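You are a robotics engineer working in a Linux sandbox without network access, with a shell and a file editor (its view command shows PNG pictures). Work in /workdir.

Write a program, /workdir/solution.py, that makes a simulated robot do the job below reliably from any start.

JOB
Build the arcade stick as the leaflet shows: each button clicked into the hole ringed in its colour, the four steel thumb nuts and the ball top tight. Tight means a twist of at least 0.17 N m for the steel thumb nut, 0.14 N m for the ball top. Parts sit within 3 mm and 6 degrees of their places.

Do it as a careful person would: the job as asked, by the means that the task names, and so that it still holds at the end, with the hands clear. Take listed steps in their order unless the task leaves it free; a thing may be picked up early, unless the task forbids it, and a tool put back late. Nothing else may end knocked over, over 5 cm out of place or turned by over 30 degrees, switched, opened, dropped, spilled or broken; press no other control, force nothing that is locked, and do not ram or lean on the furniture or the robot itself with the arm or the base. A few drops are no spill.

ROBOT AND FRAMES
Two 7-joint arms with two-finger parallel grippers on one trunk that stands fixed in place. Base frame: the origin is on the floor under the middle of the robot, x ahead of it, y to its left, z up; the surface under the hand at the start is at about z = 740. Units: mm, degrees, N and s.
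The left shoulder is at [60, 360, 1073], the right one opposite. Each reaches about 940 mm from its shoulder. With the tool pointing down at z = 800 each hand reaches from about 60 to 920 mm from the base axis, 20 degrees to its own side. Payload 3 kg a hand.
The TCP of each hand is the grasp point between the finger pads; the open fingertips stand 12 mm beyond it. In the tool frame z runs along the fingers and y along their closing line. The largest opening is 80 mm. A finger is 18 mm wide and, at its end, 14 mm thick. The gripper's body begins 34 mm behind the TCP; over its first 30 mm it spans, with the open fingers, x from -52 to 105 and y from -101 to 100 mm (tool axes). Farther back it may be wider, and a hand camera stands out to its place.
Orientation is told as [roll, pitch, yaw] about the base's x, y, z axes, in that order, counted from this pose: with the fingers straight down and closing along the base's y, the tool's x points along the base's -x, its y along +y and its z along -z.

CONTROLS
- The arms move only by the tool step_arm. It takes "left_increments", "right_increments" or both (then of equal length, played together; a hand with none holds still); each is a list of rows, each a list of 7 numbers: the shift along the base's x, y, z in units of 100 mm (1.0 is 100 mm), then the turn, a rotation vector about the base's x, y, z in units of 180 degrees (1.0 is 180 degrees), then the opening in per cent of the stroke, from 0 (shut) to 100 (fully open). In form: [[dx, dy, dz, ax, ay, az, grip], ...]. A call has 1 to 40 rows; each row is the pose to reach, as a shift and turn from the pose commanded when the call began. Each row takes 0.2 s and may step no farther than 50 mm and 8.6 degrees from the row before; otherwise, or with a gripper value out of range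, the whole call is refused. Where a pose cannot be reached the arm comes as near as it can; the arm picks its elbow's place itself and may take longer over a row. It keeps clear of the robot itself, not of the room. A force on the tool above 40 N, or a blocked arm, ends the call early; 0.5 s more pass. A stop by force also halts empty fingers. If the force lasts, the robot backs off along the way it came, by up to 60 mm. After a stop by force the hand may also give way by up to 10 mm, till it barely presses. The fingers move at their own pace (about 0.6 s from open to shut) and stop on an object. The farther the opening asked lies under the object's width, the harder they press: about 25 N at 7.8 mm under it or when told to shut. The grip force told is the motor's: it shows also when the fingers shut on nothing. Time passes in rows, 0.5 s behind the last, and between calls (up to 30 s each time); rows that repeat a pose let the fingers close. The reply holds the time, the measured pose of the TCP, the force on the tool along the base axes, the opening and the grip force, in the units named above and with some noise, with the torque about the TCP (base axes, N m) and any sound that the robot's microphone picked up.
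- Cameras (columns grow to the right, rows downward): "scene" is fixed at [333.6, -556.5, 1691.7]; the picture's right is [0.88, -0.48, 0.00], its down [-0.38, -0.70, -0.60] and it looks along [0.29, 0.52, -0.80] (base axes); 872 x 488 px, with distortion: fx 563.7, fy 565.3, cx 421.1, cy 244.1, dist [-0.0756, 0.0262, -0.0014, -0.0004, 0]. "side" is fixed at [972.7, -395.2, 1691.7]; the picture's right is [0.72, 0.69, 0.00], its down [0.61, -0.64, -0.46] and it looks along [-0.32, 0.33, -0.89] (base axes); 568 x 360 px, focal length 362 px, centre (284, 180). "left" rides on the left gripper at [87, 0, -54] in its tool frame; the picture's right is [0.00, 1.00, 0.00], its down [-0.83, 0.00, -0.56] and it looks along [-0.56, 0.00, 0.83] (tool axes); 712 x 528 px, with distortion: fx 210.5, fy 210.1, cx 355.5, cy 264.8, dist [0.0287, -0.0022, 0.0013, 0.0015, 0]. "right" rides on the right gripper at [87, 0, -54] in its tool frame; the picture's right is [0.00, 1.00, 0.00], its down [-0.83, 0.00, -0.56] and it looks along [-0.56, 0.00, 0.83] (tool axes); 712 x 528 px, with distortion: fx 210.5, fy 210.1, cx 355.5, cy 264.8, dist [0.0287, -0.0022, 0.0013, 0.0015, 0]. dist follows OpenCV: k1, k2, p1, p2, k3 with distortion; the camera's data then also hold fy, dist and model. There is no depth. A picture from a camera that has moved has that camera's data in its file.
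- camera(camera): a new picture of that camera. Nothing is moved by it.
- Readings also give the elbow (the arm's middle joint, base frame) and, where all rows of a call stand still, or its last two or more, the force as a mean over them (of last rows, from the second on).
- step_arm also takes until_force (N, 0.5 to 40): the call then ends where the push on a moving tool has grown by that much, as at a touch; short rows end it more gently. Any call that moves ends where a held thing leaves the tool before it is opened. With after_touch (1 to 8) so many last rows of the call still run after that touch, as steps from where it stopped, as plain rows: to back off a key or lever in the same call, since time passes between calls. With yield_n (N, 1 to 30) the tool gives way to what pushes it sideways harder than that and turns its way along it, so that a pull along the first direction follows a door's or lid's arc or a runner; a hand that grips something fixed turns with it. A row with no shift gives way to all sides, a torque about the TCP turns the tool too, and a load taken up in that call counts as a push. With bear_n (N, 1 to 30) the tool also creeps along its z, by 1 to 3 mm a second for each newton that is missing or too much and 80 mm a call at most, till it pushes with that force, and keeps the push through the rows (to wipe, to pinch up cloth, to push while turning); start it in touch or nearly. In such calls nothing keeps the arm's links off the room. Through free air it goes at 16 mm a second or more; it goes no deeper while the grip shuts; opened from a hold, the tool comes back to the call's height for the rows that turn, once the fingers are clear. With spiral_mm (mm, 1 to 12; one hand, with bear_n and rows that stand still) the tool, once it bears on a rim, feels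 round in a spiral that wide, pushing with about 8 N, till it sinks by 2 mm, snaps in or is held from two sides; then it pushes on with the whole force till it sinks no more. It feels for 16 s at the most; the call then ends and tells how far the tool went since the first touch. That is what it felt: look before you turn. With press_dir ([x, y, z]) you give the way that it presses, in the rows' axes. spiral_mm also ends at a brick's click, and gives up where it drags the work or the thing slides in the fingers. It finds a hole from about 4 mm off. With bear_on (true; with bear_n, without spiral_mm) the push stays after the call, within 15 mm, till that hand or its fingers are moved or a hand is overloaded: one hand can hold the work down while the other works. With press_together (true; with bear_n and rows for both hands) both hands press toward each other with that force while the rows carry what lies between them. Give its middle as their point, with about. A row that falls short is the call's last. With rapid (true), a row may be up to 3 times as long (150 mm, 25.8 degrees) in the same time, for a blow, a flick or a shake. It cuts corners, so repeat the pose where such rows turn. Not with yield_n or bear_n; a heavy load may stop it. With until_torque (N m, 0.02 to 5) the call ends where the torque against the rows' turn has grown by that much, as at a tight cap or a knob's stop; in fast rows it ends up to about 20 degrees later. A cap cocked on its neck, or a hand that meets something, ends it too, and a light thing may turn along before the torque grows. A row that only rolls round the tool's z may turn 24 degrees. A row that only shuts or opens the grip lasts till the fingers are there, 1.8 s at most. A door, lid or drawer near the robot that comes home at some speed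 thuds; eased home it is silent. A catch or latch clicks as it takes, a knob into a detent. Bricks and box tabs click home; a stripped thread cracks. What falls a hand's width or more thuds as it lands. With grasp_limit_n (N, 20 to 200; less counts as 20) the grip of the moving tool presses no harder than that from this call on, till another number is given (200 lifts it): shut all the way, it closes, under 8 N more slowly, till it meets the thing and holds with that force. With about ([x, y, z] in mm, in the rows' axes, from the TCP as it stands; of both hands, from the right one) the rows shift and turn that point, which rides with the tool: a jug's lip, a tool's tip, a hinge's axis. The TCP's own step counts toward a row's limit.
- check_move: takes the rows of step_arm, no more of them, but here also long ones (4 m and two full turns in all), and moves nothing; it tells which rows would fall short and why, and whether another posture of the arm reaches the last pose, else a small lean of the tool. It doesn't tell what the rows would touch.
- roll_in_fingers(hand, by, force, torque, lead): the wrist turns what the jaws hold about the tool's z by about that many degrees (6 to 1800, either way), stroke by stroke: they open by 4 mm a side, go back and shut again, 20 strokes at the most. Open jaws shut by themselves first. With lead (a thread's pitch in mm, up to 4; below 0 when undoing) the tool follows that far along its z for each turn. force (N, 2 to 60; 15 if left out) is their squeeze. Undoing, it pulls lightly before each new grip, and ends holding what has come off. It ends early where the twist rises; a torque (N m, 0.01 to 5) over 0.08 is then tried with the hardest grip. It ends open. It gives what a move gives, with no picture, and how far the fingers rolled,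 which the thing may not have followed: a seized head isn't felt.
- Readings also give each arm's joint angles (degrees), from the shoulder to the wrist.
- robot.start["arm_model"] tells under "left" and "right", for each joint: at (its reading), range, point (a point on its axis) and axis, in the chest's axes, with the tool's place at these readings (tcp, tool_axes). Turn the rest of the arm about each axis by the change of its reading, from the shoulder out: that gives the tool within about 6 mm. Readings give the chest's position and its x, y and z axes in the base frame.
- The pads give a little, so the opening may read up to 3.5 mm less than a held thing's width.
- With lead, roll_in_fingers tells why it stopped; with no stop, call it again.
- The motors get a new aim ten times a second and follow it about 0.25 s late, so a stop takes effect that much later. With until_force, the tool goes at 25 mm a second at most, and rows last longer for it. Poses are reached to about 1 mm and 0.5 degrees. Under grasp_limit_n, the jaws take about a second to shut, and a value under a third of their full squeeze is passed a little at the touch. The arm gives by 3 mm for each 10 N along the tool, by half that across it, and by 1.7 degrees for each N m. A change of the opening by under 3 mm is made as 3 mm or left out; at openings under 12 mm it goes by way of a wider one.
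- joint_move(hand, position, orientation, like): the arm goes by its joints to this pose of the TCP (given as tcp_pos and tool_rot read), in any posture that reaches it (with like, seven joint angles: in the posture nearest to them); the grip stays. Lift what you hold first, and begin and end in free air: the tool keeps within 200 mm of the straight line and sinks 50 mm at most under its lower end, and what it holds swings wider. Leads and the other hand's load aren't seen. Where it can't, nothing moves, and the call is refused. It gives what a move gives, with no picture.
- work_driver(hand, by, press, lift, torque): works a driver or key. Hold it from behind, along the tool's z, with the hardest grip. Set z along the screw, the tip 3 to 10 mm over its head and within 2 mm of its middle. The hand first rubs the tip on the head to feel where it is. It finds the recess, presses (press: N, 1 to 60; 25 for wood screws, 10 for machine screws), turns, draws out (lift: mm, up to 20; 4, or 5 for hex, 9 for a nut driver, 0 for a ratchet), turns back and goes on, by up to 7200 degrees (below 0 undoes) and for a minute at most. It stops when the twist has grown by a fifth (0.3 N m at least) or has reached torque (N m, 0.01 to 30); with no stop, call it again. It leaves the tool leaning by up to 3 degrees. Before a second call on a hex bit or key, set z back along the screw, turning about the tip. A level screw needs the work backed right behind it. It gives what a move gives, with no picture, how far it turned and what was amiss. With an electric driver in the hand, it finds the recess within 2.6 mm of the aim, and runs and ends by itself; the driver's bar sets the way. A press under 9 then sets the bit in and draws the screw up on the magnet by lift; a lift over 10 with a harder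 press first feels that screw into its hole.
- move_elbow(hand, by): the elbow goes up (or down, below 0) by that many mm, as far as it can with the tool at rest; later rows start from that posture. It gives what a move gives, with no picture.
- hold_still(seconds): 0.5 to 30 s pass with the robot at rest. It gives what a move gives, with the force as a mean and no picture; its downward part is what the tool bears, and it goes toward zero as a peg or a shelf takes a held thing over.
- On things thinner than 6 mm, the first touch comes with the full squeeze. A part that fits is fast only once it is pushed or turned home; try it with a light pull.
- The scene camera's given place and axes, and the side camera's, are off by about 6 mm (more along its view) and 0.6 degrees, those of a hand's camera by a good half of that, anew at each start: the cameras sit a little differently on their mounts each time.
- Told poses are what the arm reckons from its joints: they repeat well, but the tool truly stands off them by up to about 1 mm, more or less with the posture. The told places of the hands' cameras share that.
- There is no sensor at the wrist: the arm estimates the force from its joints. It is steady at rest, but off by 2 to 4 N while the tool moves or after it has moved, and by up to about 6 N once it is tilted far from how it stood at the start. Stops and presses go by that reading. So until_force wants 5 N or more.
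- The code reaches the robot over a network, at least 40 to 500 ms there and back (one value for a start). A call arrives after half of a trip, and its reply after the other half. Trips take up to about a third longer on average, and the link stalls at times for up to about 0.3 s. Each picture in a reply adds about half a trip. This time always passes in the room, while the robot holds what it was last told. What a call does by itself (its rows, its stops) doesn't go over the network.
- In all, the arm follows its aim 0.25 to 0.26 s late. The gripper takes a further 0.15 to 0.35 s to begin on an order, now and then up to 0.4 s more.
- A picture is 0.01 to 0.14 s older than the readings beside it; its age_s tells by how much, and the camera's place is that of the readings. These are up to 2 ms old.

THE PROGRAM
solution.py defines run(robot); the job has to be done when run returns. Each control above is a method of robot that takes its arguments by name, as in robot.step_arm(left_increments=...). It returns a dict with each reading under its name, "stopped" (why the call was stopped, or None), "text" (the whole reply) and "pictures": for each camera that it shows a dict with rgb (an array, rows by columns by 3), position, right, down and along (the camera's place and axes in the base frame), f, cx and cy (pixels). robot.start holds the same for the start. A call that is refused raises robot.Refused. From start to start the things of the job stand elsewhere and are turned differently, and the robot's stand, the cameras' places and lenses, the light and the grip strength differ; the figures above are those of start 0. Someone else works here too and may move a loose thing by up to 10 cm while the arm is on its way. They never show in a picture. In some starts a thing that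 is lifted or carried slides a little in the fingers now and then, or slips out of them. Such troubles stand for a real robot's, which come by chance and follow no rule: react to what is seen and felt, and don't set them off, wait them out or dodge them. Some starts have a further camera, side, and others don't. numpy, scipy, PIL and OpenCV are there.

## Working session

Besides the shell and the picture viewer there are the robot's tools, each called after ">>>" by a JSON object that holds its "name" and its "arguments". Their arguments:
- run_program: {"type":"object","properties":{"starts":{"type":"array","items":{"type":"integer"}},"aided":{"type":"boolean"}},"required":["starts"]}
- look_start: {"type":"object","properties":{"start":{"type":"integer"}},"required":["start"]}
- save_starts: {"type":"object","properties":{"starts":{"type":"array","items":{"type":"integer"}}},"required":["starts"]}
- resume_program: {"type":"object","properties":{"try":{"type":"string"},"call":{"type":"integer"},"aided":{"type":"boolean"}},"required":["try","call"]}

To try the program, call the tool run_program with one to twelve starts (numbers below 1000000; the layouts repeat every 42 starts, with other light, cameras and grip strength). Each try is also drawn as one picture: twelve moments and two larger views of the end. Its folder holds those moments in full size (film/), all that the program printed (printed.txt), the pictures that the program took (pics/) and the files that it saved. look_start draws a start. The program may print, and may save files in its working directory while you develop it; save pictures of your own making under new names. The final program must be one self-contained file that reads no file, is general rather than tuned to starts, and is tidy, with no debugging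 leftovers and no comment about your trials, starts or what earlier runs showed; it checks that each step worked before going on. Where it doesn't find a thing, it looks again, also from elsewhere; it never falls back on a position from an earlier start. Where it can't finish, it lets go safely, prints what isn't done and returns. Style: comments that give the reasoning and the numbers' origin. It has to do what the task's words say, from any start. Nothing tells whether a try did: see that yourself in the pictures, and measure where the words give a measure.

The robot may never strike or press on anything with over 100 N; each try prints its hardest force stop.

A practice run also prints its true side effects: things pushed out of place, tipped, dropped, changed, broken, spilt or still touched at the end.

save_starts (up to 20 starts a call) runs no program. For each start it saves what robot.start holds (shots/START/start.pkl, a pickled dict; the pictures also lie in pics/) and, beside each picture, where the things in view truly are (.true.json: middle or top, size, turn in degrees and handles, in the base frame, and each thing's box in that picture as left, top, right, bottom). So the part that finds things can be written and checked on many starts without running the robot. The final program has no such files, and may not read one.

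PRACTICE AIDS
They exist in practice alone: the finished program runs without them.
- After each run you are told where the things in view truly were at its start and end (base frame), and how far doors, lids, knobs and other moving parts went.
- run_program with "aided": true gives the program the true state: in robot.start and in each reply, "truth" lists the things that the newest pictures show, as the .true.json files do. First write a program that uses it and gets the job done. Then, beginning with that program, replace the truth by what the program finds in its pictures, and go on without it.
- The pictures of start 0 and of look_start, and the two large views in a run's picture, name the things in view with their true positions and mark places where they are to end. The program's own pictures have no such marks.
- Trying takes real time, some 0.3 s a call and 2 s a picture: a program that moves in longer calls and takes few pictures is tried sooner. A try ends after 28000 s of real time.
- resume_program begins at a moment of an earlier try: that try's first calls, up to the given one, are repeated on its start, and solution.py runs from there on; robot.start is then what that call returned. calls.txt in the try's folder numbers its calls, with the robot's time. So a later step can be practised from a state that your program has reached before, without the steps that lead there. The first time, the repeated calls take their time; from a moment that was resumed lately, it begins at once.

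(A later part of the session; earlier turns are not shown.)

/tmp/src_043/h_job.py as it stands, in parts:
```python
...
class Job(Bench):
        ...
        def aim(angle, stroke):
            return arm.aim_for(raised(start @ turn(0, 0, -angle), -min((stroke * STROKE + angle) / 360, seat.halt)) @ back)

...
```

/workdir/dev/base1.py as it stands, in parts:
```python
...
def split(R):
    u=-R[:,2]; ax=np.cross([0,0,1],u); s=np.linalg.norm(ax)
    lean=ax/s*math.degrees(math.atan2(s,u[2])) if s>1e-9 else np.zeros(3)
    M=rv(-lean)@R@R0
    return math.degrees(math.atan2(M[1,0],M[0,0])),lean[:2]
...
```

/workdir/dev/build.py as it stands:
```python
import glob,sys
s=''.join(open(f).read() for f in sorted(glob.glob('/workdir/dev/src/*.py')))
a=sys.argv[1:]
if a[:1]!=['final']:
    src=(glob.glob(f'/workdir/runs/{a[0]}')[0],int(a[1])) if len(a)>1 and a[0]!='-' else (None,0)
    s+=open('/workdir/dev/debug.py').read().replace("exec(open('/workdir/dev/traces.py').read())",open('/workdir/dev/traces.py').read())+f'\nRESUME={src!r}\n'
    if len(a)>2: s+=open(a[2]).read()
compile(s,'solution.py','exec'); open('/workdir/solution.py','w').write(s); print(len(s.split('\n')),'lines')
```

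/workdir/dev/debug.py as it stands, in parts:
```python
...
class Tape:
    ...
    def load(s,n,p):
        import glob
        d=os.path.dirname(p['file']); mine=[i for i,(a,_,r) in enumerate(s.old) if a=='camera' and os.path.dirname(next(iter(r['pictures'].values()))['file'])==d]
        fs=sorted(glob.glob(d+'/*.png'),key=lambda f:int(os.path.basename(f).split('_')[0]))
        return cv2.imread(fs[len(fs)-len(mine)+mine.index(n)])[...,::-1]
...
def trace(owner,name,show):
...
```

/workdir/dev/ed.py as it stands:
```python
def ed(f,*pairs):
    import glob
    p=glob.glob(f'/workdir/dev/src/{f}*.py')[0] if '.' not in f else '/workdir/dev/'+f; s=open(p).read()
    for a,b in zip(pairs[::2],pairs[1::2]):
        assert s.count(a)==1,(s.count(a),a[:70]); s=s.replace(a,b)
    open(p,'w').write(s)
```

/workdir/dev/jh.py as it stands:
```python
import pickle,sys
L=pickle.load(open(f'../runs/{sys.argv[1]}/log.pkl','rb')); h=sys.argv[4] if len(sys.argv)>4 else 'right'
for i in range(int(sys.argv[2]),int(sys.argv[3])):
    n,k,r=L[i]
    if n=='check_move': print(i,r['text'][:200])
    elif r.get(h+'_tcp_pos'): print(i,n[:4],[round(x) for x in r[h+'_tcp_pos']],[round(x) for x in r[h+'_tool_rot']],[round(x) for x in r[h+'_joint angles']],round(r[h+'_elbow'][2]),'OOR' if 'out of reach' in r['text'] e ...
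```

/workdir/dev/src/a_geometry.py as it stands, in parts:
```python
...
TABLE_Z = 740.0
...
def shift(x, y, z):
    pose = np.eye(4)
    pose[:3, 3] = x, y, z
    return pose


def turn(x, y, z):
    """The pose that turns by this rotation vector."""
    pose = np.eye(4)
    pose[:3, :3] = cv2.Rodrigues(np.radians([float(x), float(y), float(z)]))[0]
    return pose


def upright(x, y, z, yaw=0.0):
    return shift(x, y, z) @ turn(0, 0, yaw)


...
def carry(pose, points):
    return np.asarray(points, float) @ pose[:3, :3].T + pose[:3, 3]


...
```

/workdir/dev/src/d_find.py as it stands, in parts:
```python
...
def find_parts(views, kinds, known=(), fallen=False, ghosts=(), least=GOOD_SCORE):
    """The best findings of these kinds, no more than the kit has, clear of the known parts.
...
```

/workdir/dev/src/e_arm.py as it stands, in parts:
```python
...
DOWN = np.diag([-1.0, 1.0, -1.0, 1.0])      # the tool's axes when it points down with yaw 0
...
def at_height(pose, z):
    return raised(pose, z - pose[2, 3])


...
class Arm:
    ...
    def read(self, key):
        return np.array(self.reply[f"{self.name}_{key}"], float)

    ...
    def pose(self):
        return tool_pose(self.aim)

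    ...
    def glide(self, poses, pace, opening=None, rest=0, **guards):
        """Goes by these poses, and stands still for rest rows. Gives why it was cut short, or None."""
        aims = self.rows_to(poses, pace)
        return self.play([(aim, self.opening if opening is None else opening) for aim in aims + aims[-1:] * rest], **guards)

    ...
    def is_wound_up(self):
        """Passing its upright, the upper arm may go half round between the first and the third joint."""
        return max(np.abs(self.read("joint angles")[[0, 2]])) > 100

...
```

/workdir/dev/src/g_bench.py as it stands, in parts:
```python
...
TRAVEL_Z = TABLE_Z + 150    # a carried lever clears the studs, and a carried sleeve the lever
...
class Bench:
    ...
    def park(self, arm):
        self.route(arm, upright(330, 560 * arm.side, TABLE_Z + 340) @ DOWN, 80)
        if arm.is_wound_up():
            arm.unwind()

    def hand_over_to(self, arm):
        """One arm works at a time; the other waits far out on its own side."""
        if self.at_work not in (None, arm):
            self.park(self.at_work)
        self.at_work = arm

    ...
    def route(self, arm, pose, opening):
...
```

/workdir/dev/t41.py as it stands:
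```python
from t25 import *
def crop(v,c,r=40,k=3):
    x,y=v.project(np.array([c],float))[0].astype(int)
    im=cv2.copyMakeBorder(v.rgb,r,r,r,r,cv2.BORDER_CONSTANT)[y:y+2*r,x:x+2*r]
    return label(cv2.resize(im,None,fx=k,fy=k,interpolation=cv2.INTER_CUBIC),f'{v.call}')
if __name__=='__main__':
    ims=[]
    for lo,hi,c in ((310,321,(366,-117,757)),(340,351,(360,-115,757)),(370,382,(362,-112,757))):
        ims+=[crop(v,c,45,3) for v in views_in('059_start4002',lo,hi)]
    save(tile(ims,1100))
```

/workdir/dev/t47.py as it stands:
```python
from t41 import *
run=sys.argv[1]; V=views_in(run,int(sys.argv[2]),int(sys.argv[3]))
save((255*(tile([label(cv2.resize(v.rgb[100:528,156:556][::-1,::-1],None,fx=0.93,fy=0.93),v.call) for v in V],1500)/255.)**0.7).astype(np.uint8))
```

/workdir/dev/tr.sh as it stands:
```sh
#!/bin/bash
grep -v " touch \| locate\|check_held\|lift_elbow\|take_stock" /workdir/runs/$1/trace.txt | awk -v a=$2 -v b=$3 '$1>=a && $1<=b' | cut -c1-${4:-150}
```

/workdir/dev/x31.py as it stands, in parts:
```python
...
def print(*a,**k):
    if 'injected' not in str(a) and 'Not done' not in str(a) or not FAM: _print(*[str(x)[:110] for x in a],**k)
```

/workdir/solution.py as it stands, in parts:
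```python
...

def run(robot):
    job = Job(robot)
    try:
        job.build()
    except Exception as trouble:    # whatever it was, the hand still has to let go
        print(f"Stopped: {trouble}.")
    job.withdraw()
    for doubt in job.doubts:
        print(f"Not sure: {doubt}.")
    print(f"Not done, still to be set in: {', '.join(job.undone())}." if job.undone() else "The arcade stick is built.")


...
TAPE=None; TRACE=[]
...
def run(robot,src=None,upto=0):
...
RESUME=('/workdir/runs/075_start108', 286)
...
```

View /workdir/pics/m.png

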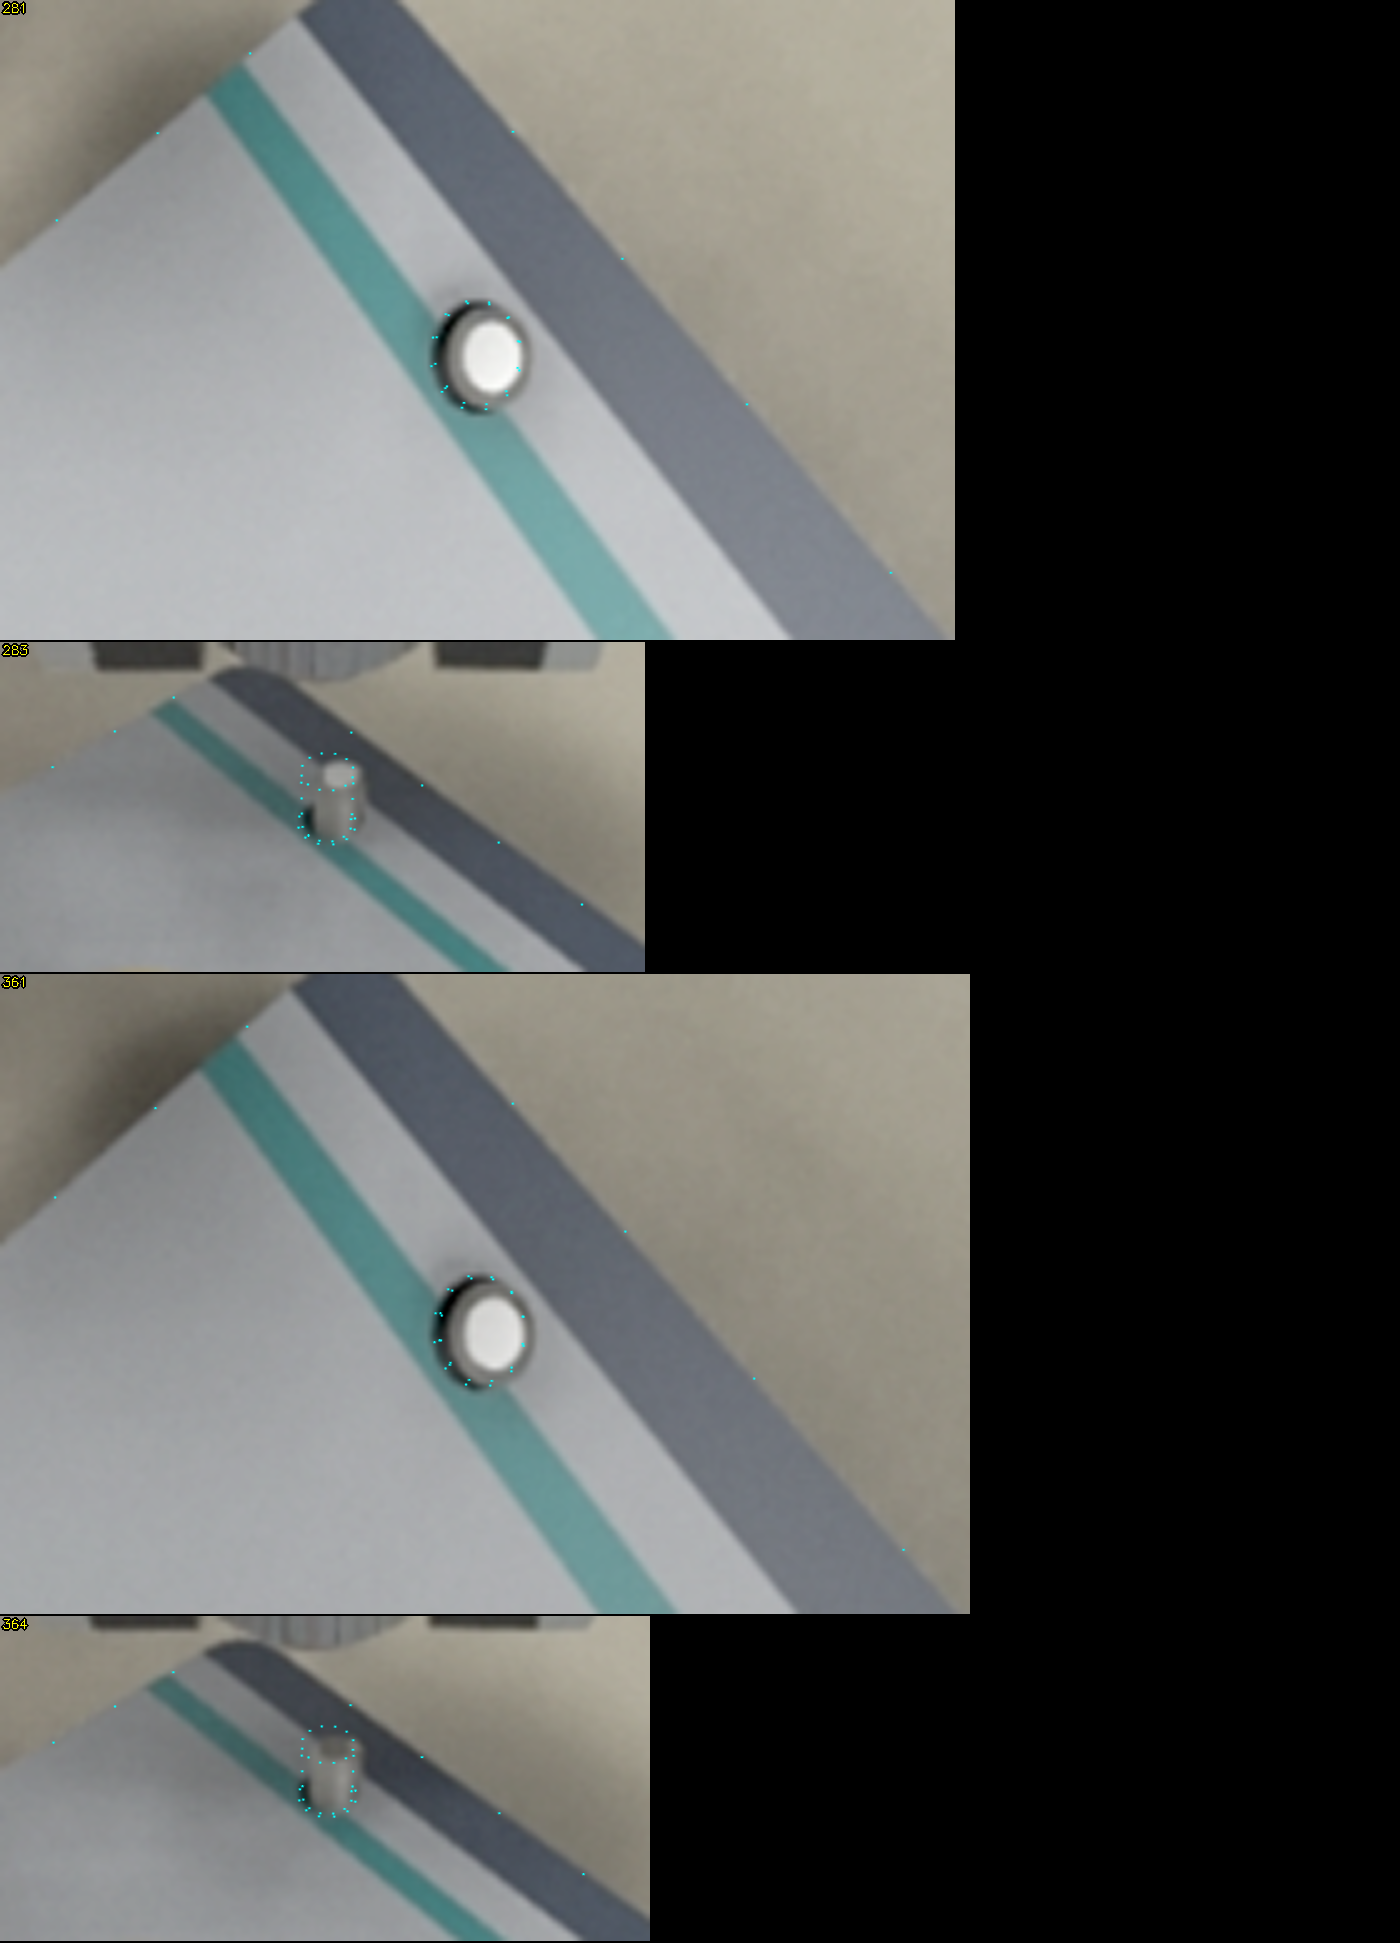

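```bash
cd /workdir/dev; sed -i '1a import os' t52.py; python3 t52.py
```

```text
105 141 [-0.19 -0.03  6.45] [-0.62 -0.2 ] [ 0.   -0.28] [0.33 0.26] 0.61 0.54
105 212 [-0.26 -0.2   5.94] [-0.43 -0.47] [-0.05 -0.57] [0.75 0.37] 0.58 0.24
105 278 [0.34 0.56 6.08] [0.11 0.19] [-0.47  0.14] [-0.83 -0.48] 0.74 0.54
105 346 [ 0.14 -0.09  4.93] [-0.04 -0.26] [-0.12 -0.14] [1.17 0.7 ] 0.61 0.32
106 142 [ 0.01 -0.53  6.65] [ 0.66 -0.13] [ 0.65 -0.57] [ 0.51 -0.94] 0.97 0.55
106 193 [0.24 0.   6.23] [-0.53  0.05] [-0.83  0.01] [-0.34 -1.23] 0.66 0.32
106 243 [-0.09 -0.7   6.75] [-0.19  0.16] [0.01 0.48] [0.36 0.94] 0.86 0.35
106 308 [-0.5  -0.36  6.13] [0.59 0.37] [0.93 0.46] [1.02 0.57] 0.56 0.81
107 137 [-0.46 -0.59  6.53] [0.34 0.35] [0.49 0.08] [ 0.48 -0.43] 0.59 0.57
107 185 [ 0.44 -0.24  6.14] [0.13 0.23] [0.74 0.26] [ 0.58 -1.02] 0.62 0.32
107 234 [-0.61  0.63  6.29] [-0.28  0.63] [-0.26  0.99] [0.01 1.3 ] 0.96 0.68
107 283 [-0.01 -0.22  5.55] [-0.44  0.18] [ 0.   -0.39] [0.33 1.09] 0.86 0.35
108 139 [-0.1   0.45  6.74] [0.48 0.68] [0.52 0.35] [0.49 0.15] 0.97 0.68
108 224 [-0.64  0.13  6.01] [-0.36 -0.41] [-0.15 -0.64] [-0.32 -0.9 ] 0.54 0.38
108 287 [0.77 1.1  7.99] [ 0.27 -0.01] [-0.02  0.35] [0.06 0.41] 0.62 0.46
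108 367 [0.46 0.39 8.55] [-0.1  -0.22] [-0.62  0.58] [-0.47  0.84] 0.57 0.68
108 509 [ 0.18 -0.17  6.67] [-0.05 -0.51] [-0.68 -0.12] [-0.68 -0.1 ] 0.67 0.73
109 140 [-0.24  0.1   6.9 ] [ 0.86 -0.08] [ 0.81 -0.32] [ 0.7  -0.52] 0.5 0.68
109 204 [0.49 0.09 6.04] [-0.35 -0.47] [-0.54 -0.21] [-0.02  0.41] 0.71 0.27
109 268 [-0.52 -0.34  5.85] [-0.23  0.16] [0.02 0.53] [0.51 0.79] 0.83 0.49
109 332 [-0.18 -0.6   5.27] [-0.16  0.99] [0.58 0.6 ] [0.76 0.84] 0.37 0.62
110 142 [-0.21  1.    6.25] [0.32 0.58] [0.48 0.79] [0.61 1.03] 0.97 0.65
110 189 [-0.11  0.08  5.56] [-0.41  0.02] [-0.7   0.41] [0.88 1.25] 0.63 0.32
110 237 [-0.56  0.02  6.52] [-0.42  0.02] [ 0.1  -0.43] [ 0.53 -0.01] 0.57 0.54
110 300 [-0.11  0.49  6.24] [ 0.29 -0.61] [ 0.32 -0.51] [ 0.43 -0.44] 0.63 0.38
111 160 [ 0.26 -0.78  5.89] [0.76 0.25] [1.02 0.43] [1.29 0.93] 0.93 0.57
111 226 [-0.12  0.02  6.28] [-0.38 -0.25] [-0.65  0.21] [-0.49  0.47] 0.55 0.32
111 289 [-0.43 -0.28  6.18] [-0.52  0.01] [-0.83  0.53] [0.99 1.02] 0.62 0.3
111 369 [ 0.42 -0.72  6.05] [-0.5   0.03] [-0.65  0.35] [-0.51  0.51] 0.62 0.35
112 146 [0.15 0.82 7.36] [-0.14  0.47] [-0.04  0.13] [-0.08  0.05] 0.47 0.7
112 200 [-0.24  0.1   6.05] [ 0.53 -0.26] [ 0.52 -0.44] [ 0.5  -0.69] 0.67 0.62
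112 248 [ 0.06 -0.06  5.64] [-0.33  0.15] [-0.56  0.26] [-0.57  0.26] 0.62 0.46
112 343 [ 0.06 -0.2   5.93] [-0.64  0.15] [-0.08 -0.47] [ 0.04 -0.81] 0.6 0.71
None 0.5902824182824128 0.5131276644266999
2 0.8045467487076912 0.6226928987414179
4 0.9362116806980567 0.9023342139040926
6 1.2074759594304303 1.0792498619802156
```

```bash
cd /workdir/dev; grep take_stock ../runs/075_start108/trace.txt | awk '$1>290' | while read l; do echo "$(echo $l | cut -d' ' -f1) $(echo "$l" | grep -o 'thumb  *[^;]*' | tr '\n' ';')"; done | head -30; ./tr.sh 075_start108 430 530 170 | grep -v "pick ok\|none"; cat t47.py >/dev/null; python3 t47.py 075_start108 292 301
```

```text
301 thumb  781,-128 0.55;thumb  735,-184 0.41 MISSING [];
380 thumb  550,-22 0.47;thumb  358,157 0.44 MISSING [];
430 thumb  550,-23 0.54 MISSING ['thumb nut'];
458 thumb  544,-36 0.49;thumb  484,-171 0.45 MISSING [];
484 thumb  544,-36 0.49;thumb  444,44 0.76 MISSING [];
575 thumb  552,159 0.43 MISSING [];
607 thumb  228,-71 0.42 MISSING [];
662 thumb nut'];
684 thumb  548,-424 0.43 MISSING [];
712 thumb  226,-69 0.43 MISSING [];
727 thumb  226,-69 0.43 MISSING [];
742 thumb  226,-69 0.43 MISSING [];
770 thumb nut'];
793 thumb  606,-423 0.40 MISSING [];
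820 thumb  225,-69 0.42 MISSING [];
837 thumb  548,184 0.43 MISSING [];
864 thumb  572,-421 0.45 MISSING [];
890 thumb  572,32 0.41 MISSING [];
919 thumb nut'];
941 thumb  561,-423 0.44 MISSING [];
969 thumb  235,-70 0.43 MISSING [];
998 thumb nut'];
1020 thumb  579,-423 0.40 MISSING [];
1047 thumb  572,27 0.40 MISSING [];
1075 thumb nut'];
1097 thumb  564,-423 0.44 MISSING [];
1111 thumb nut'];
1135 thumb nut'];
1158 thumb nut'];
1180 thumb  552,162 0.39 MISSING [];
430 1068s search done
432 1101s best_grasp thumb nut mounting=False right cost 11.6 w21.5 at (546.3,-32.4,808.4) y69.6 t12.8 to (442.3,62.1,756.7) y154.7 t45.2
434 1107s follow (550.2,-22.7,801.3) y-23.5 t88.6 0.00 False
458 1140s search done
459 1140s best_grasp thumb nut mounting=False left cost 28.0 w12.9 at (476.7,-167.7,760.8) y-79.1 t3.8 to (447.4,54.3,760.5) y150.4 t20.0
461 1174s follow (484.1,-173.7,750.7) y-81.6 t88.6 0.58 True
463 1177s follow (484.5,-177.1,750.9) y97.3 t88.0 0.64 True
484 1219s put_down ok
485 1219s best_grasp thumb nut mounting=False left cost 8.9 w21.3 at (548.8,-25.6,808.6) y-114.2 t20.5 to (361.8,-82.5,756.6) y-147.7 t45.0
488 1252s follow (543.9,-36.3,800.8) y152.5 t84.7 0.00 False
489 1252s best_grasp thumb nut mounting=True left cost 1.5 w21.3 at (444.5,44.1,753.2) y-15.0 t0.0 to (528.2,-61.9,802.4) y-75.2 t0.0
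492 1258s follow (444.9,43.9,739.8) y-0.0 t0.0 0.88 True
494 1261s follow (445.0,43.9,740.0) y0.0 t0.0 0.43 True
499 1268s fit_held [ 0.14 -0.12 12.78] [  0.11  -0.26 -15.32] 0.68 w21.4 f29.3
509 1283s start_thread [ 0.18 -0.17  6.67] F[-3.   4.2  6.7] []
```

View /workdir/pics/m.png

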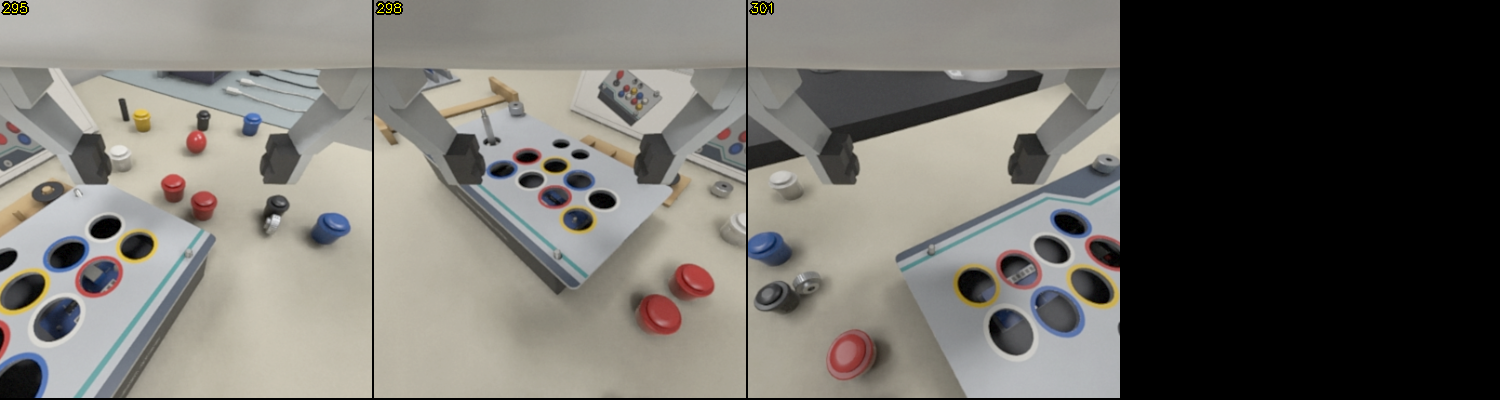

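```bash
cd /workdir/dev; cat > /tmp/e.py <<'E'
from ed import ed
ed('h',
'''        rubs = [pushed @ shift(*carry(turn(0, 0, angle), [0, 3.8, 0])) for angle in (0, 180, 300, 120, 240, 60, 180)]
        if not (arm.glide([pushed], 1, rest=2) or arm.glide(rubs, 1.3, until_force=9)):     # it may take with a jolt
''',
'''        rubs = [pushed @ shift(*carry(turn(0, 0, angle), [0, far, 0]))
                for far in (3.8, 5.5) for angle in (0, 180, 300, 120, 240, 60, 180)]
        if not (arm.glide([pushed], 1, rest=2) or arm.glide(rubs, 1.3, until_force=9)):     # it may take with a jolt
''')
ed('e',
'''        """Near the shoulder the elbow swings aside and stays there, till a joint runs out of range."""
        if 45 < abs(self.read("joint angles")[2]) < 110:
''',
'''        """Near the shoulder the elbow swings aside and stays there, till a joint runs out of range.
        While the upper arm leans back, a small swing is enough to wind it up."""
        _, lean, swing = self.read("joint angles")[:3]
        if (45 if lean > 0 else 15) < abs(swing) < 110:
''')
ed('g',
'''TABLE_Z + 340) @ DOWN, 80)''','''TABLE_Z + 340) @ DOWN, None if arm.held else 80)''',
'''        self.hand_over_to(arm)
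        self.route(arm, pose, opening)
''','''        self.hand_over_to(arm)
        for _ in range(2):
            if arm.is_wound_up():
                self.park(arm)
            self.route(arm, pose, opening)
            if not arm.is_wound_up():
                return
''',
'''        if arm.held:
            tools = [at_height(arm.pose, TRAVEL_Z)]
''','''        if arm.held and max(arm.aim[2], pose[2, 3]) < PARKING_Z - 50:
            tools = [at_height(arm.pose, TRAVEL_Z)]
''',
'''upright(330, 560 * arm.side, TABLE_Z + 340)''','''upright(330, 560 * arm.side, PARKING_Z)''',
'''PEER_Z = TABLE_Z + 110 ''','''PARKING_Z = TABLE_Z + 340   # level with the shoulders, where a hand can swing round freely
PEER_Z = TABLE_Z + 110 ''',
'''            self.loose.remove(part)
            self.loose += find_parts(views''','''            self.loose.remove(part)
            self.ghosts.append(part)
            self.loose += find_parts(views''',
'''# findings where the fingers shut on nothing''','''# findings that a closer look or the fingers have belied''')
ed('d','ghosts: earlier findings where the fingers shut on nothing.','ghosts: earlier findings that have proved false.')
E
PYTHONPATH=. python3 /tmp/e.py; grep -n "screens, findings" src/d_find.py; cat ev.py | head -30; cat mkset.py | head -30
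```

```text
318:        screens, findings = [part for part in parts if part.kind in (CASE, PANEL, BOARD)], []
from t25 import *
import multiprocessing as mp
ALL={k.name:k for k in KINDS+[LEAFLET,PANEL_REST]}
def load(pat='*'): return [e for f in sorted(glob.glob(f'sets/*.pkl')) for e in pickle.load(open(f,'rb')) if re.search(pat,f"{e['run']}:{e['call']}:{e['kind']}:t{e['truth'].get('tilt','?')}")]
def setup(e,which='seek'):
    c=e[which]; return ALL[e['kind']],views_in(e['run'],c[0],c[-1]),[Part(ALL[n],p) for n,p in e['known']]
def one(e):
    t0=time.time(); T=e['truth']; out=f"{e['run'][-4:]}:{e['call']} {e['kind'][:6]} true {T.get('c',np.zeros(0)).astype(int)} t{T.get('tilt')}"
    for which in ('seek','sweep'):
        if not e[which]: break
        K,V,known=setup(e,which); F=[]; ex=globals()['examine']
        import lib
        G=find_parts.__globals__; old=G['examine']; G['examine']=lambda *a,**k:(F.append(old(*a,**k)),F[-1])[1]
        P=find_parts(V,[K],known,True); G['examine']=old
        F=[p for p in sorted(F,key=lambda p:-p.score) if not any(coincide(p,o) for o in known) and not is_sunk(p,known)]
        d=lambda p:f'{p.middle.round().astype(int)} t{tilt_of(p.pose):.0f} {p.score:.2f}'
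        out+=f' | {which} '+('OK ' if P else '-- ')+(d(F[0]) if F else '')
        if F:
            rival=next((p for p in F if np.linalg.norm(p.middle-F[0].middle)>15 or p.pose[:3,2]@F[0].pose[:3,2]<0.7),None)
            if rival and rival.score>0.6*F[0].score: out+=' rival '+d(rival)
        if P and (not T or np.linalg.norm(P[0].middle[:2]-T['c'][:2])<25): break
    return out+f' {time.time()-t0:.0f}s'
if __name__=='__main__':
    with mp.Pool(2) as p:
        for r in p.imap(one,load(sys.argv[1])): print(r,flush=True)
from t31 import *
import re,os
ALL={k.name:k for k in KINDS}
def kind6(n): return next(k for k in KINDS if k.name[:6].strip()==n.strip())
def events(run):
    L=open(f'/workdir/runs/{run}/trace.txt').read().strip().split('\n'); log=pickle.load(open(f'/workdir/runs/{run}/log.pkl','rb'))
    cams=[i for i,(n,k,r) in enumerate(log) if n=='camera']
    V=sv(run); S=find_parts(V,[CASE,PANEL,TRAY,BOARD,LEVER]); get=lambda K:next((p for p in S if p.kind is K),None)
    case=get(CASE).pose; fix=[p for p in (get(TRAY),find_leaflet(Plan(V),get(CASE))) if p]
    seats=[(BOARD,(45,-5,14)),(LEVER,(*LEVER_HOLE,6)),(PANEL,(0,0,46))]+[(NUT,(*s,50)) for s in STUDS]; done=[]; n=0; out=[]
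    for j,l in enumerate(L):
        w=l.split()
        if len(w)<3 or not w[0].isdigit(): continue
        c=int(w[0])
        if w[2]=='locate' and w[3][0]=='(':
            x=re.findall(r'-?[\d.]+',l.split('locate')[1]); case=upright(*map(float,x[:4]))
        if w[2]=='read_rings':
            seats+=[(next(k for k in BUTTONS.values() if k.name[:3]==r),(*h,27.4)) for r,h in zip(eval(l.split('read_rings')[1]),BIG_HOLES)]+[(SMALL_BUTTON,(*h,27.4)) for h in SMALL_HOLES]+[(SLEEVE,(*LEVER_HOLE,43.6)),(WASHER,(*LEVER_HOLE,50)),(BALL,(*LEVER_HOLE,79))]
        if w[2:4]==['mount','ok']: done.append(seats[n]); n+=1
        if w[2]=='FAILED': n+=1
        if w[2]=='INJECT' or (w[2]=='mount' and 'slipped' in l):
            K=next(k for k in KINDS if k.name in l.split(w[2])[1])
            ts=next((m for m in L[j:] if 'take_stock' in m),None)
            if not ts: continue
            loose=[]
            for nm,x,y in re.findall(r'([a-z][a-z ]+) (\d+),(-?\d+) [\d.]+',ts.split('take_stock')[1]):
                k=kind6(nm); p=Part(k,upright(float(x),float(y),740+(16 if k is WASHER else 0)))
                loose.append(get(k) if k in (PANEL,BOARD,LEVER) and get(k) and gap(get(k).pose,p.pose)<5 else p)
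            if K.name not in ts.split('MISSING')[1]: loose.remove([p for p in loose if p.kind is K][-1])
            known=[Part(CASE,case)]+[Part(k,case@upright(*p)) for k,p in done]+fix+loose
```

```bash
cd /workdir/dev; cat > /tmp/e.py <<'E'
from ed import ed
ed('g','''            self.ghosts.append(part)
            self.loose += find_parts(views''','''            self.ghosts += [part] * (seen.score < 0.1)
            self.loose += find_parts(views''')
E
PYTHONPATH=. python3 /tmp/e.py; cat > old.py <<'E'
import ast,textwrap
def use_old(upto):
    """methods of the resumed run's own solution, up to the resumed call"""
    src=open(RESUME[0]+'/solution.py').read(); src=src[:src.index('def run(robot):')]; G=globals()
    for c in ast.parse(src).body:
        if isinstance(c,ast.ClassDef) and c.name in ('Arm','Bench','Job'):
            for f in c.body:
                if isinstance(f,ast.FunctionDef) and f.name in OLD:
                    L={}; exec(ast.unparse(f),G,L); cls=G[c.name]
                    def both(*a,o=L[f.name],n=getattr(cls,f.name),**k): return (o if len(TAPE.log)<=upto else n)(*a,**k)
                    setattr(cls,f.name,both)
E
cat old.py > x51.py; echo "OLD=('lift_elbow','start_thread','travel','route','follow'); use_old(RESUME[1])" >> x51.py; python3 build.py 075_start112 669 x51.py
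```

```text
2227 lines
```

>>> {"name": "resume_program", "arguments": {"try": "075_start112", "call": 669}}

```text
start 112: the program ran to its end; ended at 1723 s after 203 calls; force stops 1, the hardest at 40 N; side effects: none; picture: runs/079_start112/film.png
truly, at the start (base frame, mm): lever unit middle [757.0, 216.0, 780.0], turned -96.0 degrees; encoder board middle [742.0, 134.0, 761.0], turned -2.0 degrees; shaft sleeve middle [882.0, -191.0, 757.0], turned 64.0 degrees; dust washer middle [754.0, 2.0, 757.0], turned -82.0 degrees; control panel middle [624.0, 411.0, 768.0], turned -4.0 degrees; steel thumb nut middle [656.0, -73.0, 746.0], turned 153.0 degrees; steel thumb nut middle [877.0, -240.0, 746.0], turned 19.0 degrees; steel thumb nut middle [594.0, -194.0, 746.0], turned -74.0 degrees; steel thumb nut middle [610.0, -89.0, 746.0], turned 14.0 degrees; red arcade button middle [475.0, -223.0, 755.0], turned 67.0 degrees; yellow arcade button middle [390.0, -43.0, 755.0], turned 20.0 degrees; blue arcade button middle [722.0, -253.0, 755.0], turned -77.0 degrees; white arcade button middle [655.0, -297.0, 755.0], turned 159.0 degrees; blue arcade button middle [409.0, 78.0, 755.0], turned 54.0 degrees; white arcade button middle [730.0, -107.0, 755.0], turned -57.0 degrees; red arcade button middle [660.0, -221.0, 755.0], turned 156.0 degrees
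truly, at the end (base frame, mm): shaft sleeve middle [585.0, 181.0, 801.0], turned 92.0 degrees; dust washer middle [586.0, 181.0, 791.0], turned -102.0 degrees; control panel middle [590.0, 105.0, 788.0], turned -90.0 degrees; steel thumb nut middle [656.0, 217.0, 796.0], turned -76.0 degrees; steel thumb nut middle [657.0, -7.0, 796.0], turned -108.0 degrees; steel thumb nut middle [522.0, 216.0, 796.0], turned -25.0 degrees; steel thumb nut middle [523.0, -8.0, 796.0], turned 119.0 degrees; red arcade button middle [598.0, 123.0, 784.0], turned 112.0 degrees; yellow arcade button middle [610.0, 85.0, 784.0], turned 95.0 degrees; blue arcade button middle [610.0, 47.0, 784.0], turned -46.0 degrees; white arcade button middle [572.0, 85.0, 784.0], turned -97.0 degrees; blue arcade button middle [560.0, 123.0, 784.0], turned 114.0 degrees; white arcade button middle [604.0, 9.0, 784.0], turned -72.0 degrees; red arcade button middle [572.0, 47.0, 784.0], turned 141.0 degrees; yellow arcade button middle [566.0, 9.0, 784.0], turned -28.0 degrees; black arcade button middle [648.0, 79.0, 784.0], turned -15.0 degrees
ball top: the ball top does not take its thread
Stopped: no loose ball top is to be seen.
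Not done, still to be set in: 1 x ball top.
calls 873 real 319 cpu 54
```

```bash
cd /workdir/dev; awk '$1>=669' ../runs/079_start112/trace.txt | grep -v take_stock | cut -c1-170 | head -70;  python3 jh.py 079_start112 670 680
```

```text
669 1324s fit_held [ 8.65  0.05 30.17] [ 7.42 18.57 44.51] 0.73 w12.0 f40.9
669 1324s pick ok
671 1357s lift_elbow [ 163.  -92. -108.   45.  -72.   58.  -20.]
673 1367s lift_elbow [-31. -39.  -5. 153.  -4.  66. -33.]
676 1377s check_held [ 8.65  0.06 29.92] [ 7.42 18.57 44.51] 0.73 w12.0
676 1377s locate (595.0,103.2,740.6) y-91.9 t0.0
676 1377s locate_shaft [-75.88  -4.61   6.  ]
678 1381s check_held [ 8.65  0.06 29.92] [ 7.42 18.57 44.51] 0.78 w12.0
678 1381s locate_shaft [-75.54  -4.9    6.  ]
683 1392s touch left 4.3 (592.3,176.7,815.8) y73.0 t19.2 F[ 2.6 -0.2  1.3] stop 
683 1392s lower ok
687 1398s locate (595.1,103.3,740.5) y-91.9 t0.0
687 1398s mount ok
690 1408s best_grasp washer mounting=True left cost 3.7 w36.4 at (753.4,3.4,767.3) y-36.6 t4.7 to (592.4,179.5,804.3) y-61.9 t5.0
692 1413s follow (753.3,2.2,757.4) y-171.6 t1.4 0.66 True
694 1416s follow (754.2,1.5,756.1) y-171.6 t0.1 0.63 True
697 1420s touch left -0.4 (753.7,1.5,765.5) y-36.2 t4.5 F[ 1.3 -0.8  0. ]  
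699 1422s fit_held [-0.28 -0.12  9.85] [  4.96   2.54 135.26] 0.63 w35.6 f41.2
699 1422s pick ok
702 1428s check_held [-0.3  -0.05  9.63] [  6.01   2.08 135.26] 0.67 w35.6
702 1428s locate (594.0,102.0,740.2) y-92.0 t0.0
702 1428s locate_shaft [-76.02  -5.3    6.  ]
704 1430s check_held [-0.32 -0.02  9.64] [  6.06   1.93 135.26] 0.74 w35.6
704 1430s locate_shaft [-76.43  -4.68   6.  ]
709 1438s touch left 24.6 (591.7,178.9,828.5) y-61.5 t4.6 F[ 0.3 -0.5  0.1] stop 
714 1444s touch left 24.6 (591.2,180.0,828.4) y-61.5 t5.1 F[ 0.  -1.1  0.6] stop 
719 1450s touch left 25.0 (592.6,180.1,828.8) y-61.9 t5.0 F[-1.3 -1.7 -1.4] stop 
724 1455s touch left 24.7 (592.8,179.3,828.6) y-61.9 t5.0 F[-0.2 -1.8 -0.2] stop 
728 1460s touch left 24.8 (591.7,179.5,828.6) y-61.4 t5.0 F[-0.4 -1.9 -0.2] stop 
733 1468s touch left 0.5 (590.5,179.2,804.2) y-61.8 t5.1 F[ 0.1 -1.5 -0.8]  
733 1468s lower ok
737 1473s locate (593.9,102.2,740.5) y-92.1 t0.0
737 1473s mount ok
740 1479s best_grasp ball top mounting=True right cost 1.2 w31.9 at (758.0,-192.6,759.2) y45.0 t0.0 to (592.0,178.8,839.2) y102.9 t0.0
742 1484s follow (758.0,-192.4,739.4) y-0.0 t0.0 0.98 True
744 1487s follow (758.0,-192.4,739.8) y-0.0 t0.0 0.98 True
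747 1494s touch left -0.7 (758.3,-192.4,758.8) y45.2 t0.1 F[ 2.5 -1.   1.4]  
749 1496s fit_held [ 1.01 -0.01 18.9 ] [ 0.04  0.01 45.21] 0.85 w32.2 f41.2
749 1496s pick ok
752 1504s check_held [ 1.01 -0.01 19.83] [ 0.04  0.01 45.21] 0.62 w32.2
752 1504s locate (593.5,102.8,740.3) y-92.1 t0.0
752 1504s locate_shaft [-76.52  -4.35   6.  ]
753 1506s lift_elbow [  23.   42.   23.   97.  -22.   45. -184.]
755 1508s check_held [ 1.01 -0.   20.29] [ 0.04  0.01 45.21] 0.54 w32.2
755 1508s locate_shaft [-76.88  -4.57   6.  ]
762 1536s start_thread TROUBLE the ball top does not take its thread
762 1536s mount TROUBLE the ball top does not take its thread
795 1593s search done
795 1593s recover done
797 1602s lift_elbow [-19. -41. -15. 153. -11.  67. -27.]
802 1609s lift_elbow [  1. -22.  19. 168.  13.  33.   7.]
812 1625s lift_elbow [-18. -41. -17. 153. -12.  67. -26.]
815 1629s lift_elbow [  9. -20.  16. 167.   9.  32.  16.]
821 1636s search done
823 1642s lift_elbow [-30. -39.  -5. 153.  -4.  66. -33.]
837 1663s lift_elbow [-25. -40. -10. 154.  -7.  66. -30.]
845 1673s search done
847 1679s lift_elbow [-26. -40. -10. 153.  -7.  66. -31.]
861 1702s lift_elbow [-16. -41. -18. 153. -13.  67. -25.]
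864 1709s lift_elbow [  54.  -14.  -29.  164.  -14.   29. -132.]
870 1715s search done
670 step [882, -192, 796] [0, -20, 45] [163, -94, -102, 45, -78, 60, -20] 1033 
671 move [882, -192, 796] [0, -20, 45] [163, -92, -108, 45, -72, 58, -20] 1039 OOR
672 step [330, -560, 1080] [0, 1, 0] [36, -74, -53, 148, -50, 95, 11] 1206 
673 move [330, -559, 1080] [0, 1, 0] [-31, -39, -5, 153, -4, 66, -33] 1370 OOR
674 step [611, 238, 872] [0, -19, 73] [30, 57, 24, 70, -16, 40, -22] 1181 
675 step [611, 239, 835] [0, -19, 73] [31, 61, 23, 68, -16, 37, -22] 1160 
677 step [592, 178, 878] [0, -19, 73] [23, 46, 26, 90, -15, 31, -23] 1239 
679 step [592, 178, 862] [0, -19, 73] [23, 48, 25, 90, -15, 30, -23] 1231 
```

```bash
cd /workdir/dev; cat > fl.py <<'E'
import pickle,sys
L=pickle.load(open(f'../runs/{sys.argv[1]}/log.pkl','rb'))
for i in range(int(sys.argv[2]),int(sys.argv[3])):
    n,k,r=L[i]; h=next((x for x in ('left','right') if x+'_increments' in k or k.get('hand')==x),None)
    if h and r.get(h+'_tcp_pos'): print(i,n[:4],len(k.get(h+'_increments',[])),r[h+'_tcp_pos'],r[h+'_tool_rot'],'F',r[h+'_contact_force'],'w',r[h+'_grip_width'],r.get('heard') or '',(r.get('stopped') or '')[:90])
E
python3 fl.py 079_start112 756 768;  python3 t47.py 079_start112 752 775
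```

```text
756 step 2 [591.6, 179.0, 851.0] [-0.1, 0.0, -119.5] F [1.8, 0.8, 1.3] w 32.2  
757 step 2 [591.6, 179.0, 849.1] [-0.1, 0.0, -119.5] F [0.9, 0.7, 2.0] w 32.2  
758 step 2 [591.7, 179.0, 849.2] [-0.1, 0.0, -119.5] F [0.8, 0.7, 2.0] w 32.2  
759 step 8 [591.6, 178.8, 845.5] [0.3, -0.1, -119.5] F [0.6, -2.7, 4.8] w 32.2  
760 step 40 [590.3, 178.9, 845.4] [0.3, -0.1, -119.6] F [4.0, -2.6, 5.6] w 32.2  
761 step 40 [591.3, 181.5, 845.8] [0.6, -0.3, -119.5] F [1.9, -5.3, 4.1] w 32.0  
762 step 18 [589.3, 179.7, 845.9] [0.6, -0.1, -119.6] F [5.6, -4.9, 5.6] w 32.0  
763 step 10 [585.5, 180.8, 859.1] [-0.3, -0.1, -119.5] F [0.0, 0.2, -3.8] w 31.8  stopped in row 7 (right hand): the force on the tool changed by as much as was asked; the 
764 step 4 [586.1, 181.9, 859.0] [-0.1, 0.3, -119.4] F [0.9, 0.7, 0.7] w 39.8  
765 step 7 [585.8, 181.8, 889.2] [-0.1, 0.3, -119.4] F [2.7, -0.6, -0.3] w 39.8  
766 step 37 [589.8, 181.1, 880.3] [0.4, 0.3, -44.3] F [2.5, 0.0, 3.0] w 78.8  
```

View /workdir/pics/m.png

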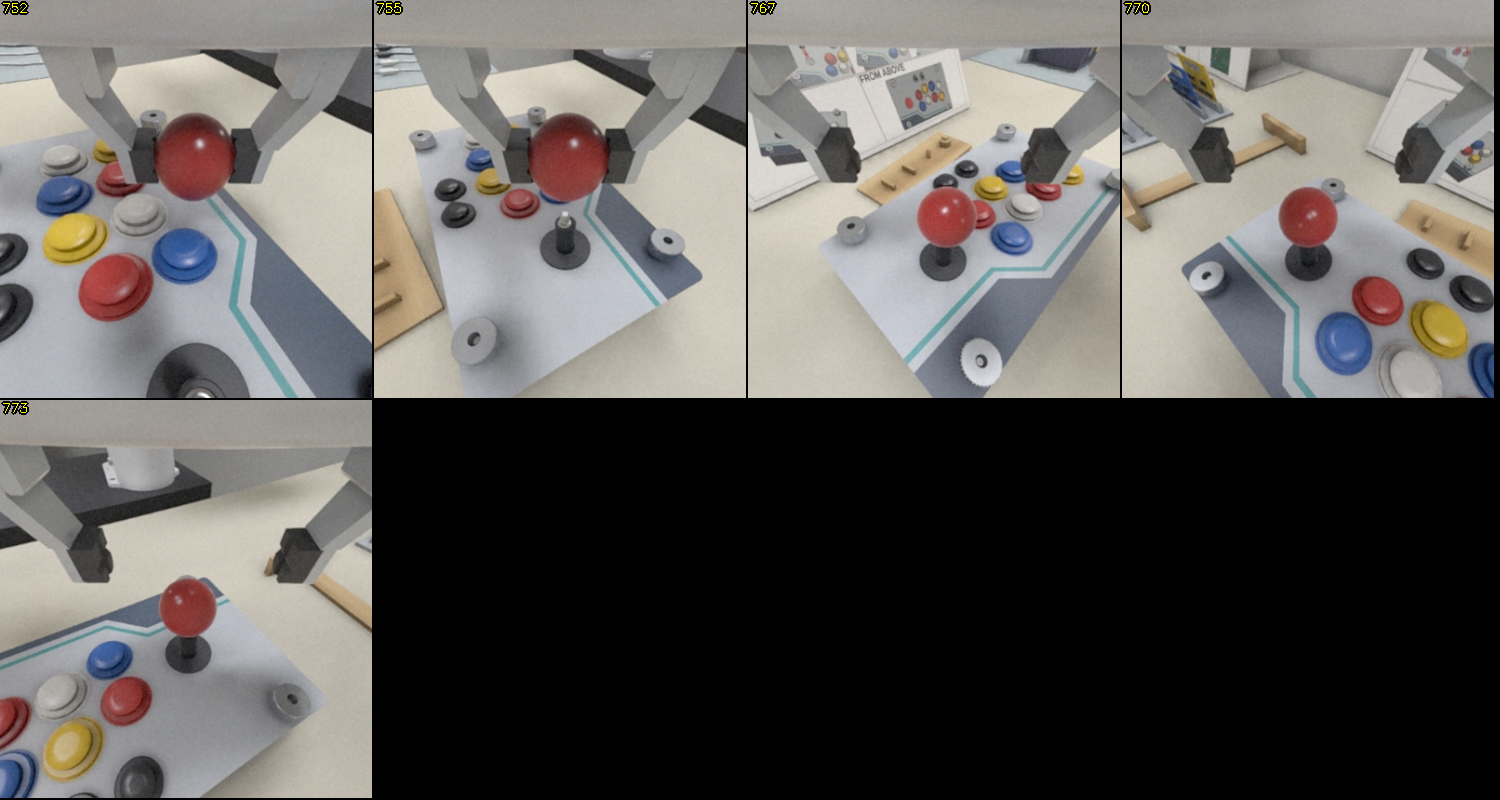

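```bash
cd /workdir/dev; python3 - <<'E'
import pickle,glob,numpy as np
R=[]
for d in sorted(glob.glob('/workdir/runs/0[5-7][0-9]_*')):
    try: T=open(d+'/trace.txt').read().split('\n'); L=pickle.load(open(d+'/log.pkl','rb'))
    except: continue
    if int(d[14:17])<53 or int(d[14:17])>75: continue
    for k,l in enumerate(T):
        if ' start_thread [' in l:
            c=int(l.split()[0])
            if c+1>=len(L): continue
            h='left' if 'left_increments' in L[c][1] else 'right'
            if h+'_tcp_pos' not in L[c+1][2]: continue
            a,b=L[c][2],L[c+1][2]; res=next((m for m in T[k:] if ' screw ' in m),'')
            R.append((round(b[h+'_tcp_pos'][2]-a[h+'_tcp_pos'][2],1),'ball' if a[h+'_tcp_pos'][2]>825 else 'nut',d[14:],c,a[h+'_contact_force'][2],b[h+'_contact_force'][2],a[h+'_finger_force'],'TROUBLE' in res))
R=sorted(set(R)); import collections
for kind in ('nut','ball'): print(kind,sorted(collections.Counter(r[0] for r in R if r[1]==kind).items()))
for r in R:
    if r[0]>-0.55 or r[-1]: print(r)
E
```

```text
nut [(-1.8, 1), (-1.7, 1), (-1.5, 1), (-1.2, 4), (-1.1, 2), (-1.0, 6), (-0.9, 12), (-0.8, 14), (-0.7, 11), (-0.6, 8), (-0.5, 3), (-0.4, 1), (-0.3, 1), (0.0, 1), (0.2, 2), (0.4, 1)]
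ball [(-1.2, 1), (-1.1, 1), (-1.0, 1), (-0.9, 1), (-0.8, 1), (-0.7, 2), (-0.6, 2), (-0.5, 2), (-0.3, 1), (0.0, 1), (0.1, 1), (0.3, 1), (0.4, 2)]
(-0.5, 'ball', '056_start56', 724, 4.3, 0.6, 32.4, False)
(-0.5, 'ball', '075_start110', 663, 4.8, -1.9, 37.3, False)
(-0.5, 'nut', '075_start107', 234, 7.0, -0.7, 37.4, False)
(-0.5, 'nut', '075_start107', 283, 5.8, 0.4, 36.7, False)
(-0.5, 'nut', '075_start108', 509, 6.7, 0.2, 29.3, False)
(-0.4, 'nut', '075_start110', 189, 3.5, 0.5, 37.0, False)
(-0.3, 'ball', '075_start107', 685, 5.4, 1.7, 37.1, False)
(-0.3, 'nut', '075_start109', 332, 2.5, -1.0, 32.3, False)
(0.0, 'ball', '058_start1003', 1565, 11.8, 3.1, 24.1, True)
(0.0, 'nut', '053_start56', 416, 8.1, 1.3, 33.0, True)
(0.1, 'ball', '058_start1003', 1597, 11.4, 2.8, 24.0, True)
(0.2, 'nut', '075_start108', 287, 10.3, 3.0, 28.9, True)
(0.2, 'nut', '075_start108', 367, 12.8, 4.6, 28.9, True)
(0.3, 'ball', '058_start1003', 1664, 5.7, 1.2, 24.2, True)
(0.4, 'ball', '058_start1003', 1631, 10.4, 1.9, 23.6, True)
(0.4, 'ball', '059_start4002', 403, 9.4, 2.3, 22.0, True)
(0.4, 'nut', '058_start1003', 202, 10.4, 2.9, 23.5, True)
```

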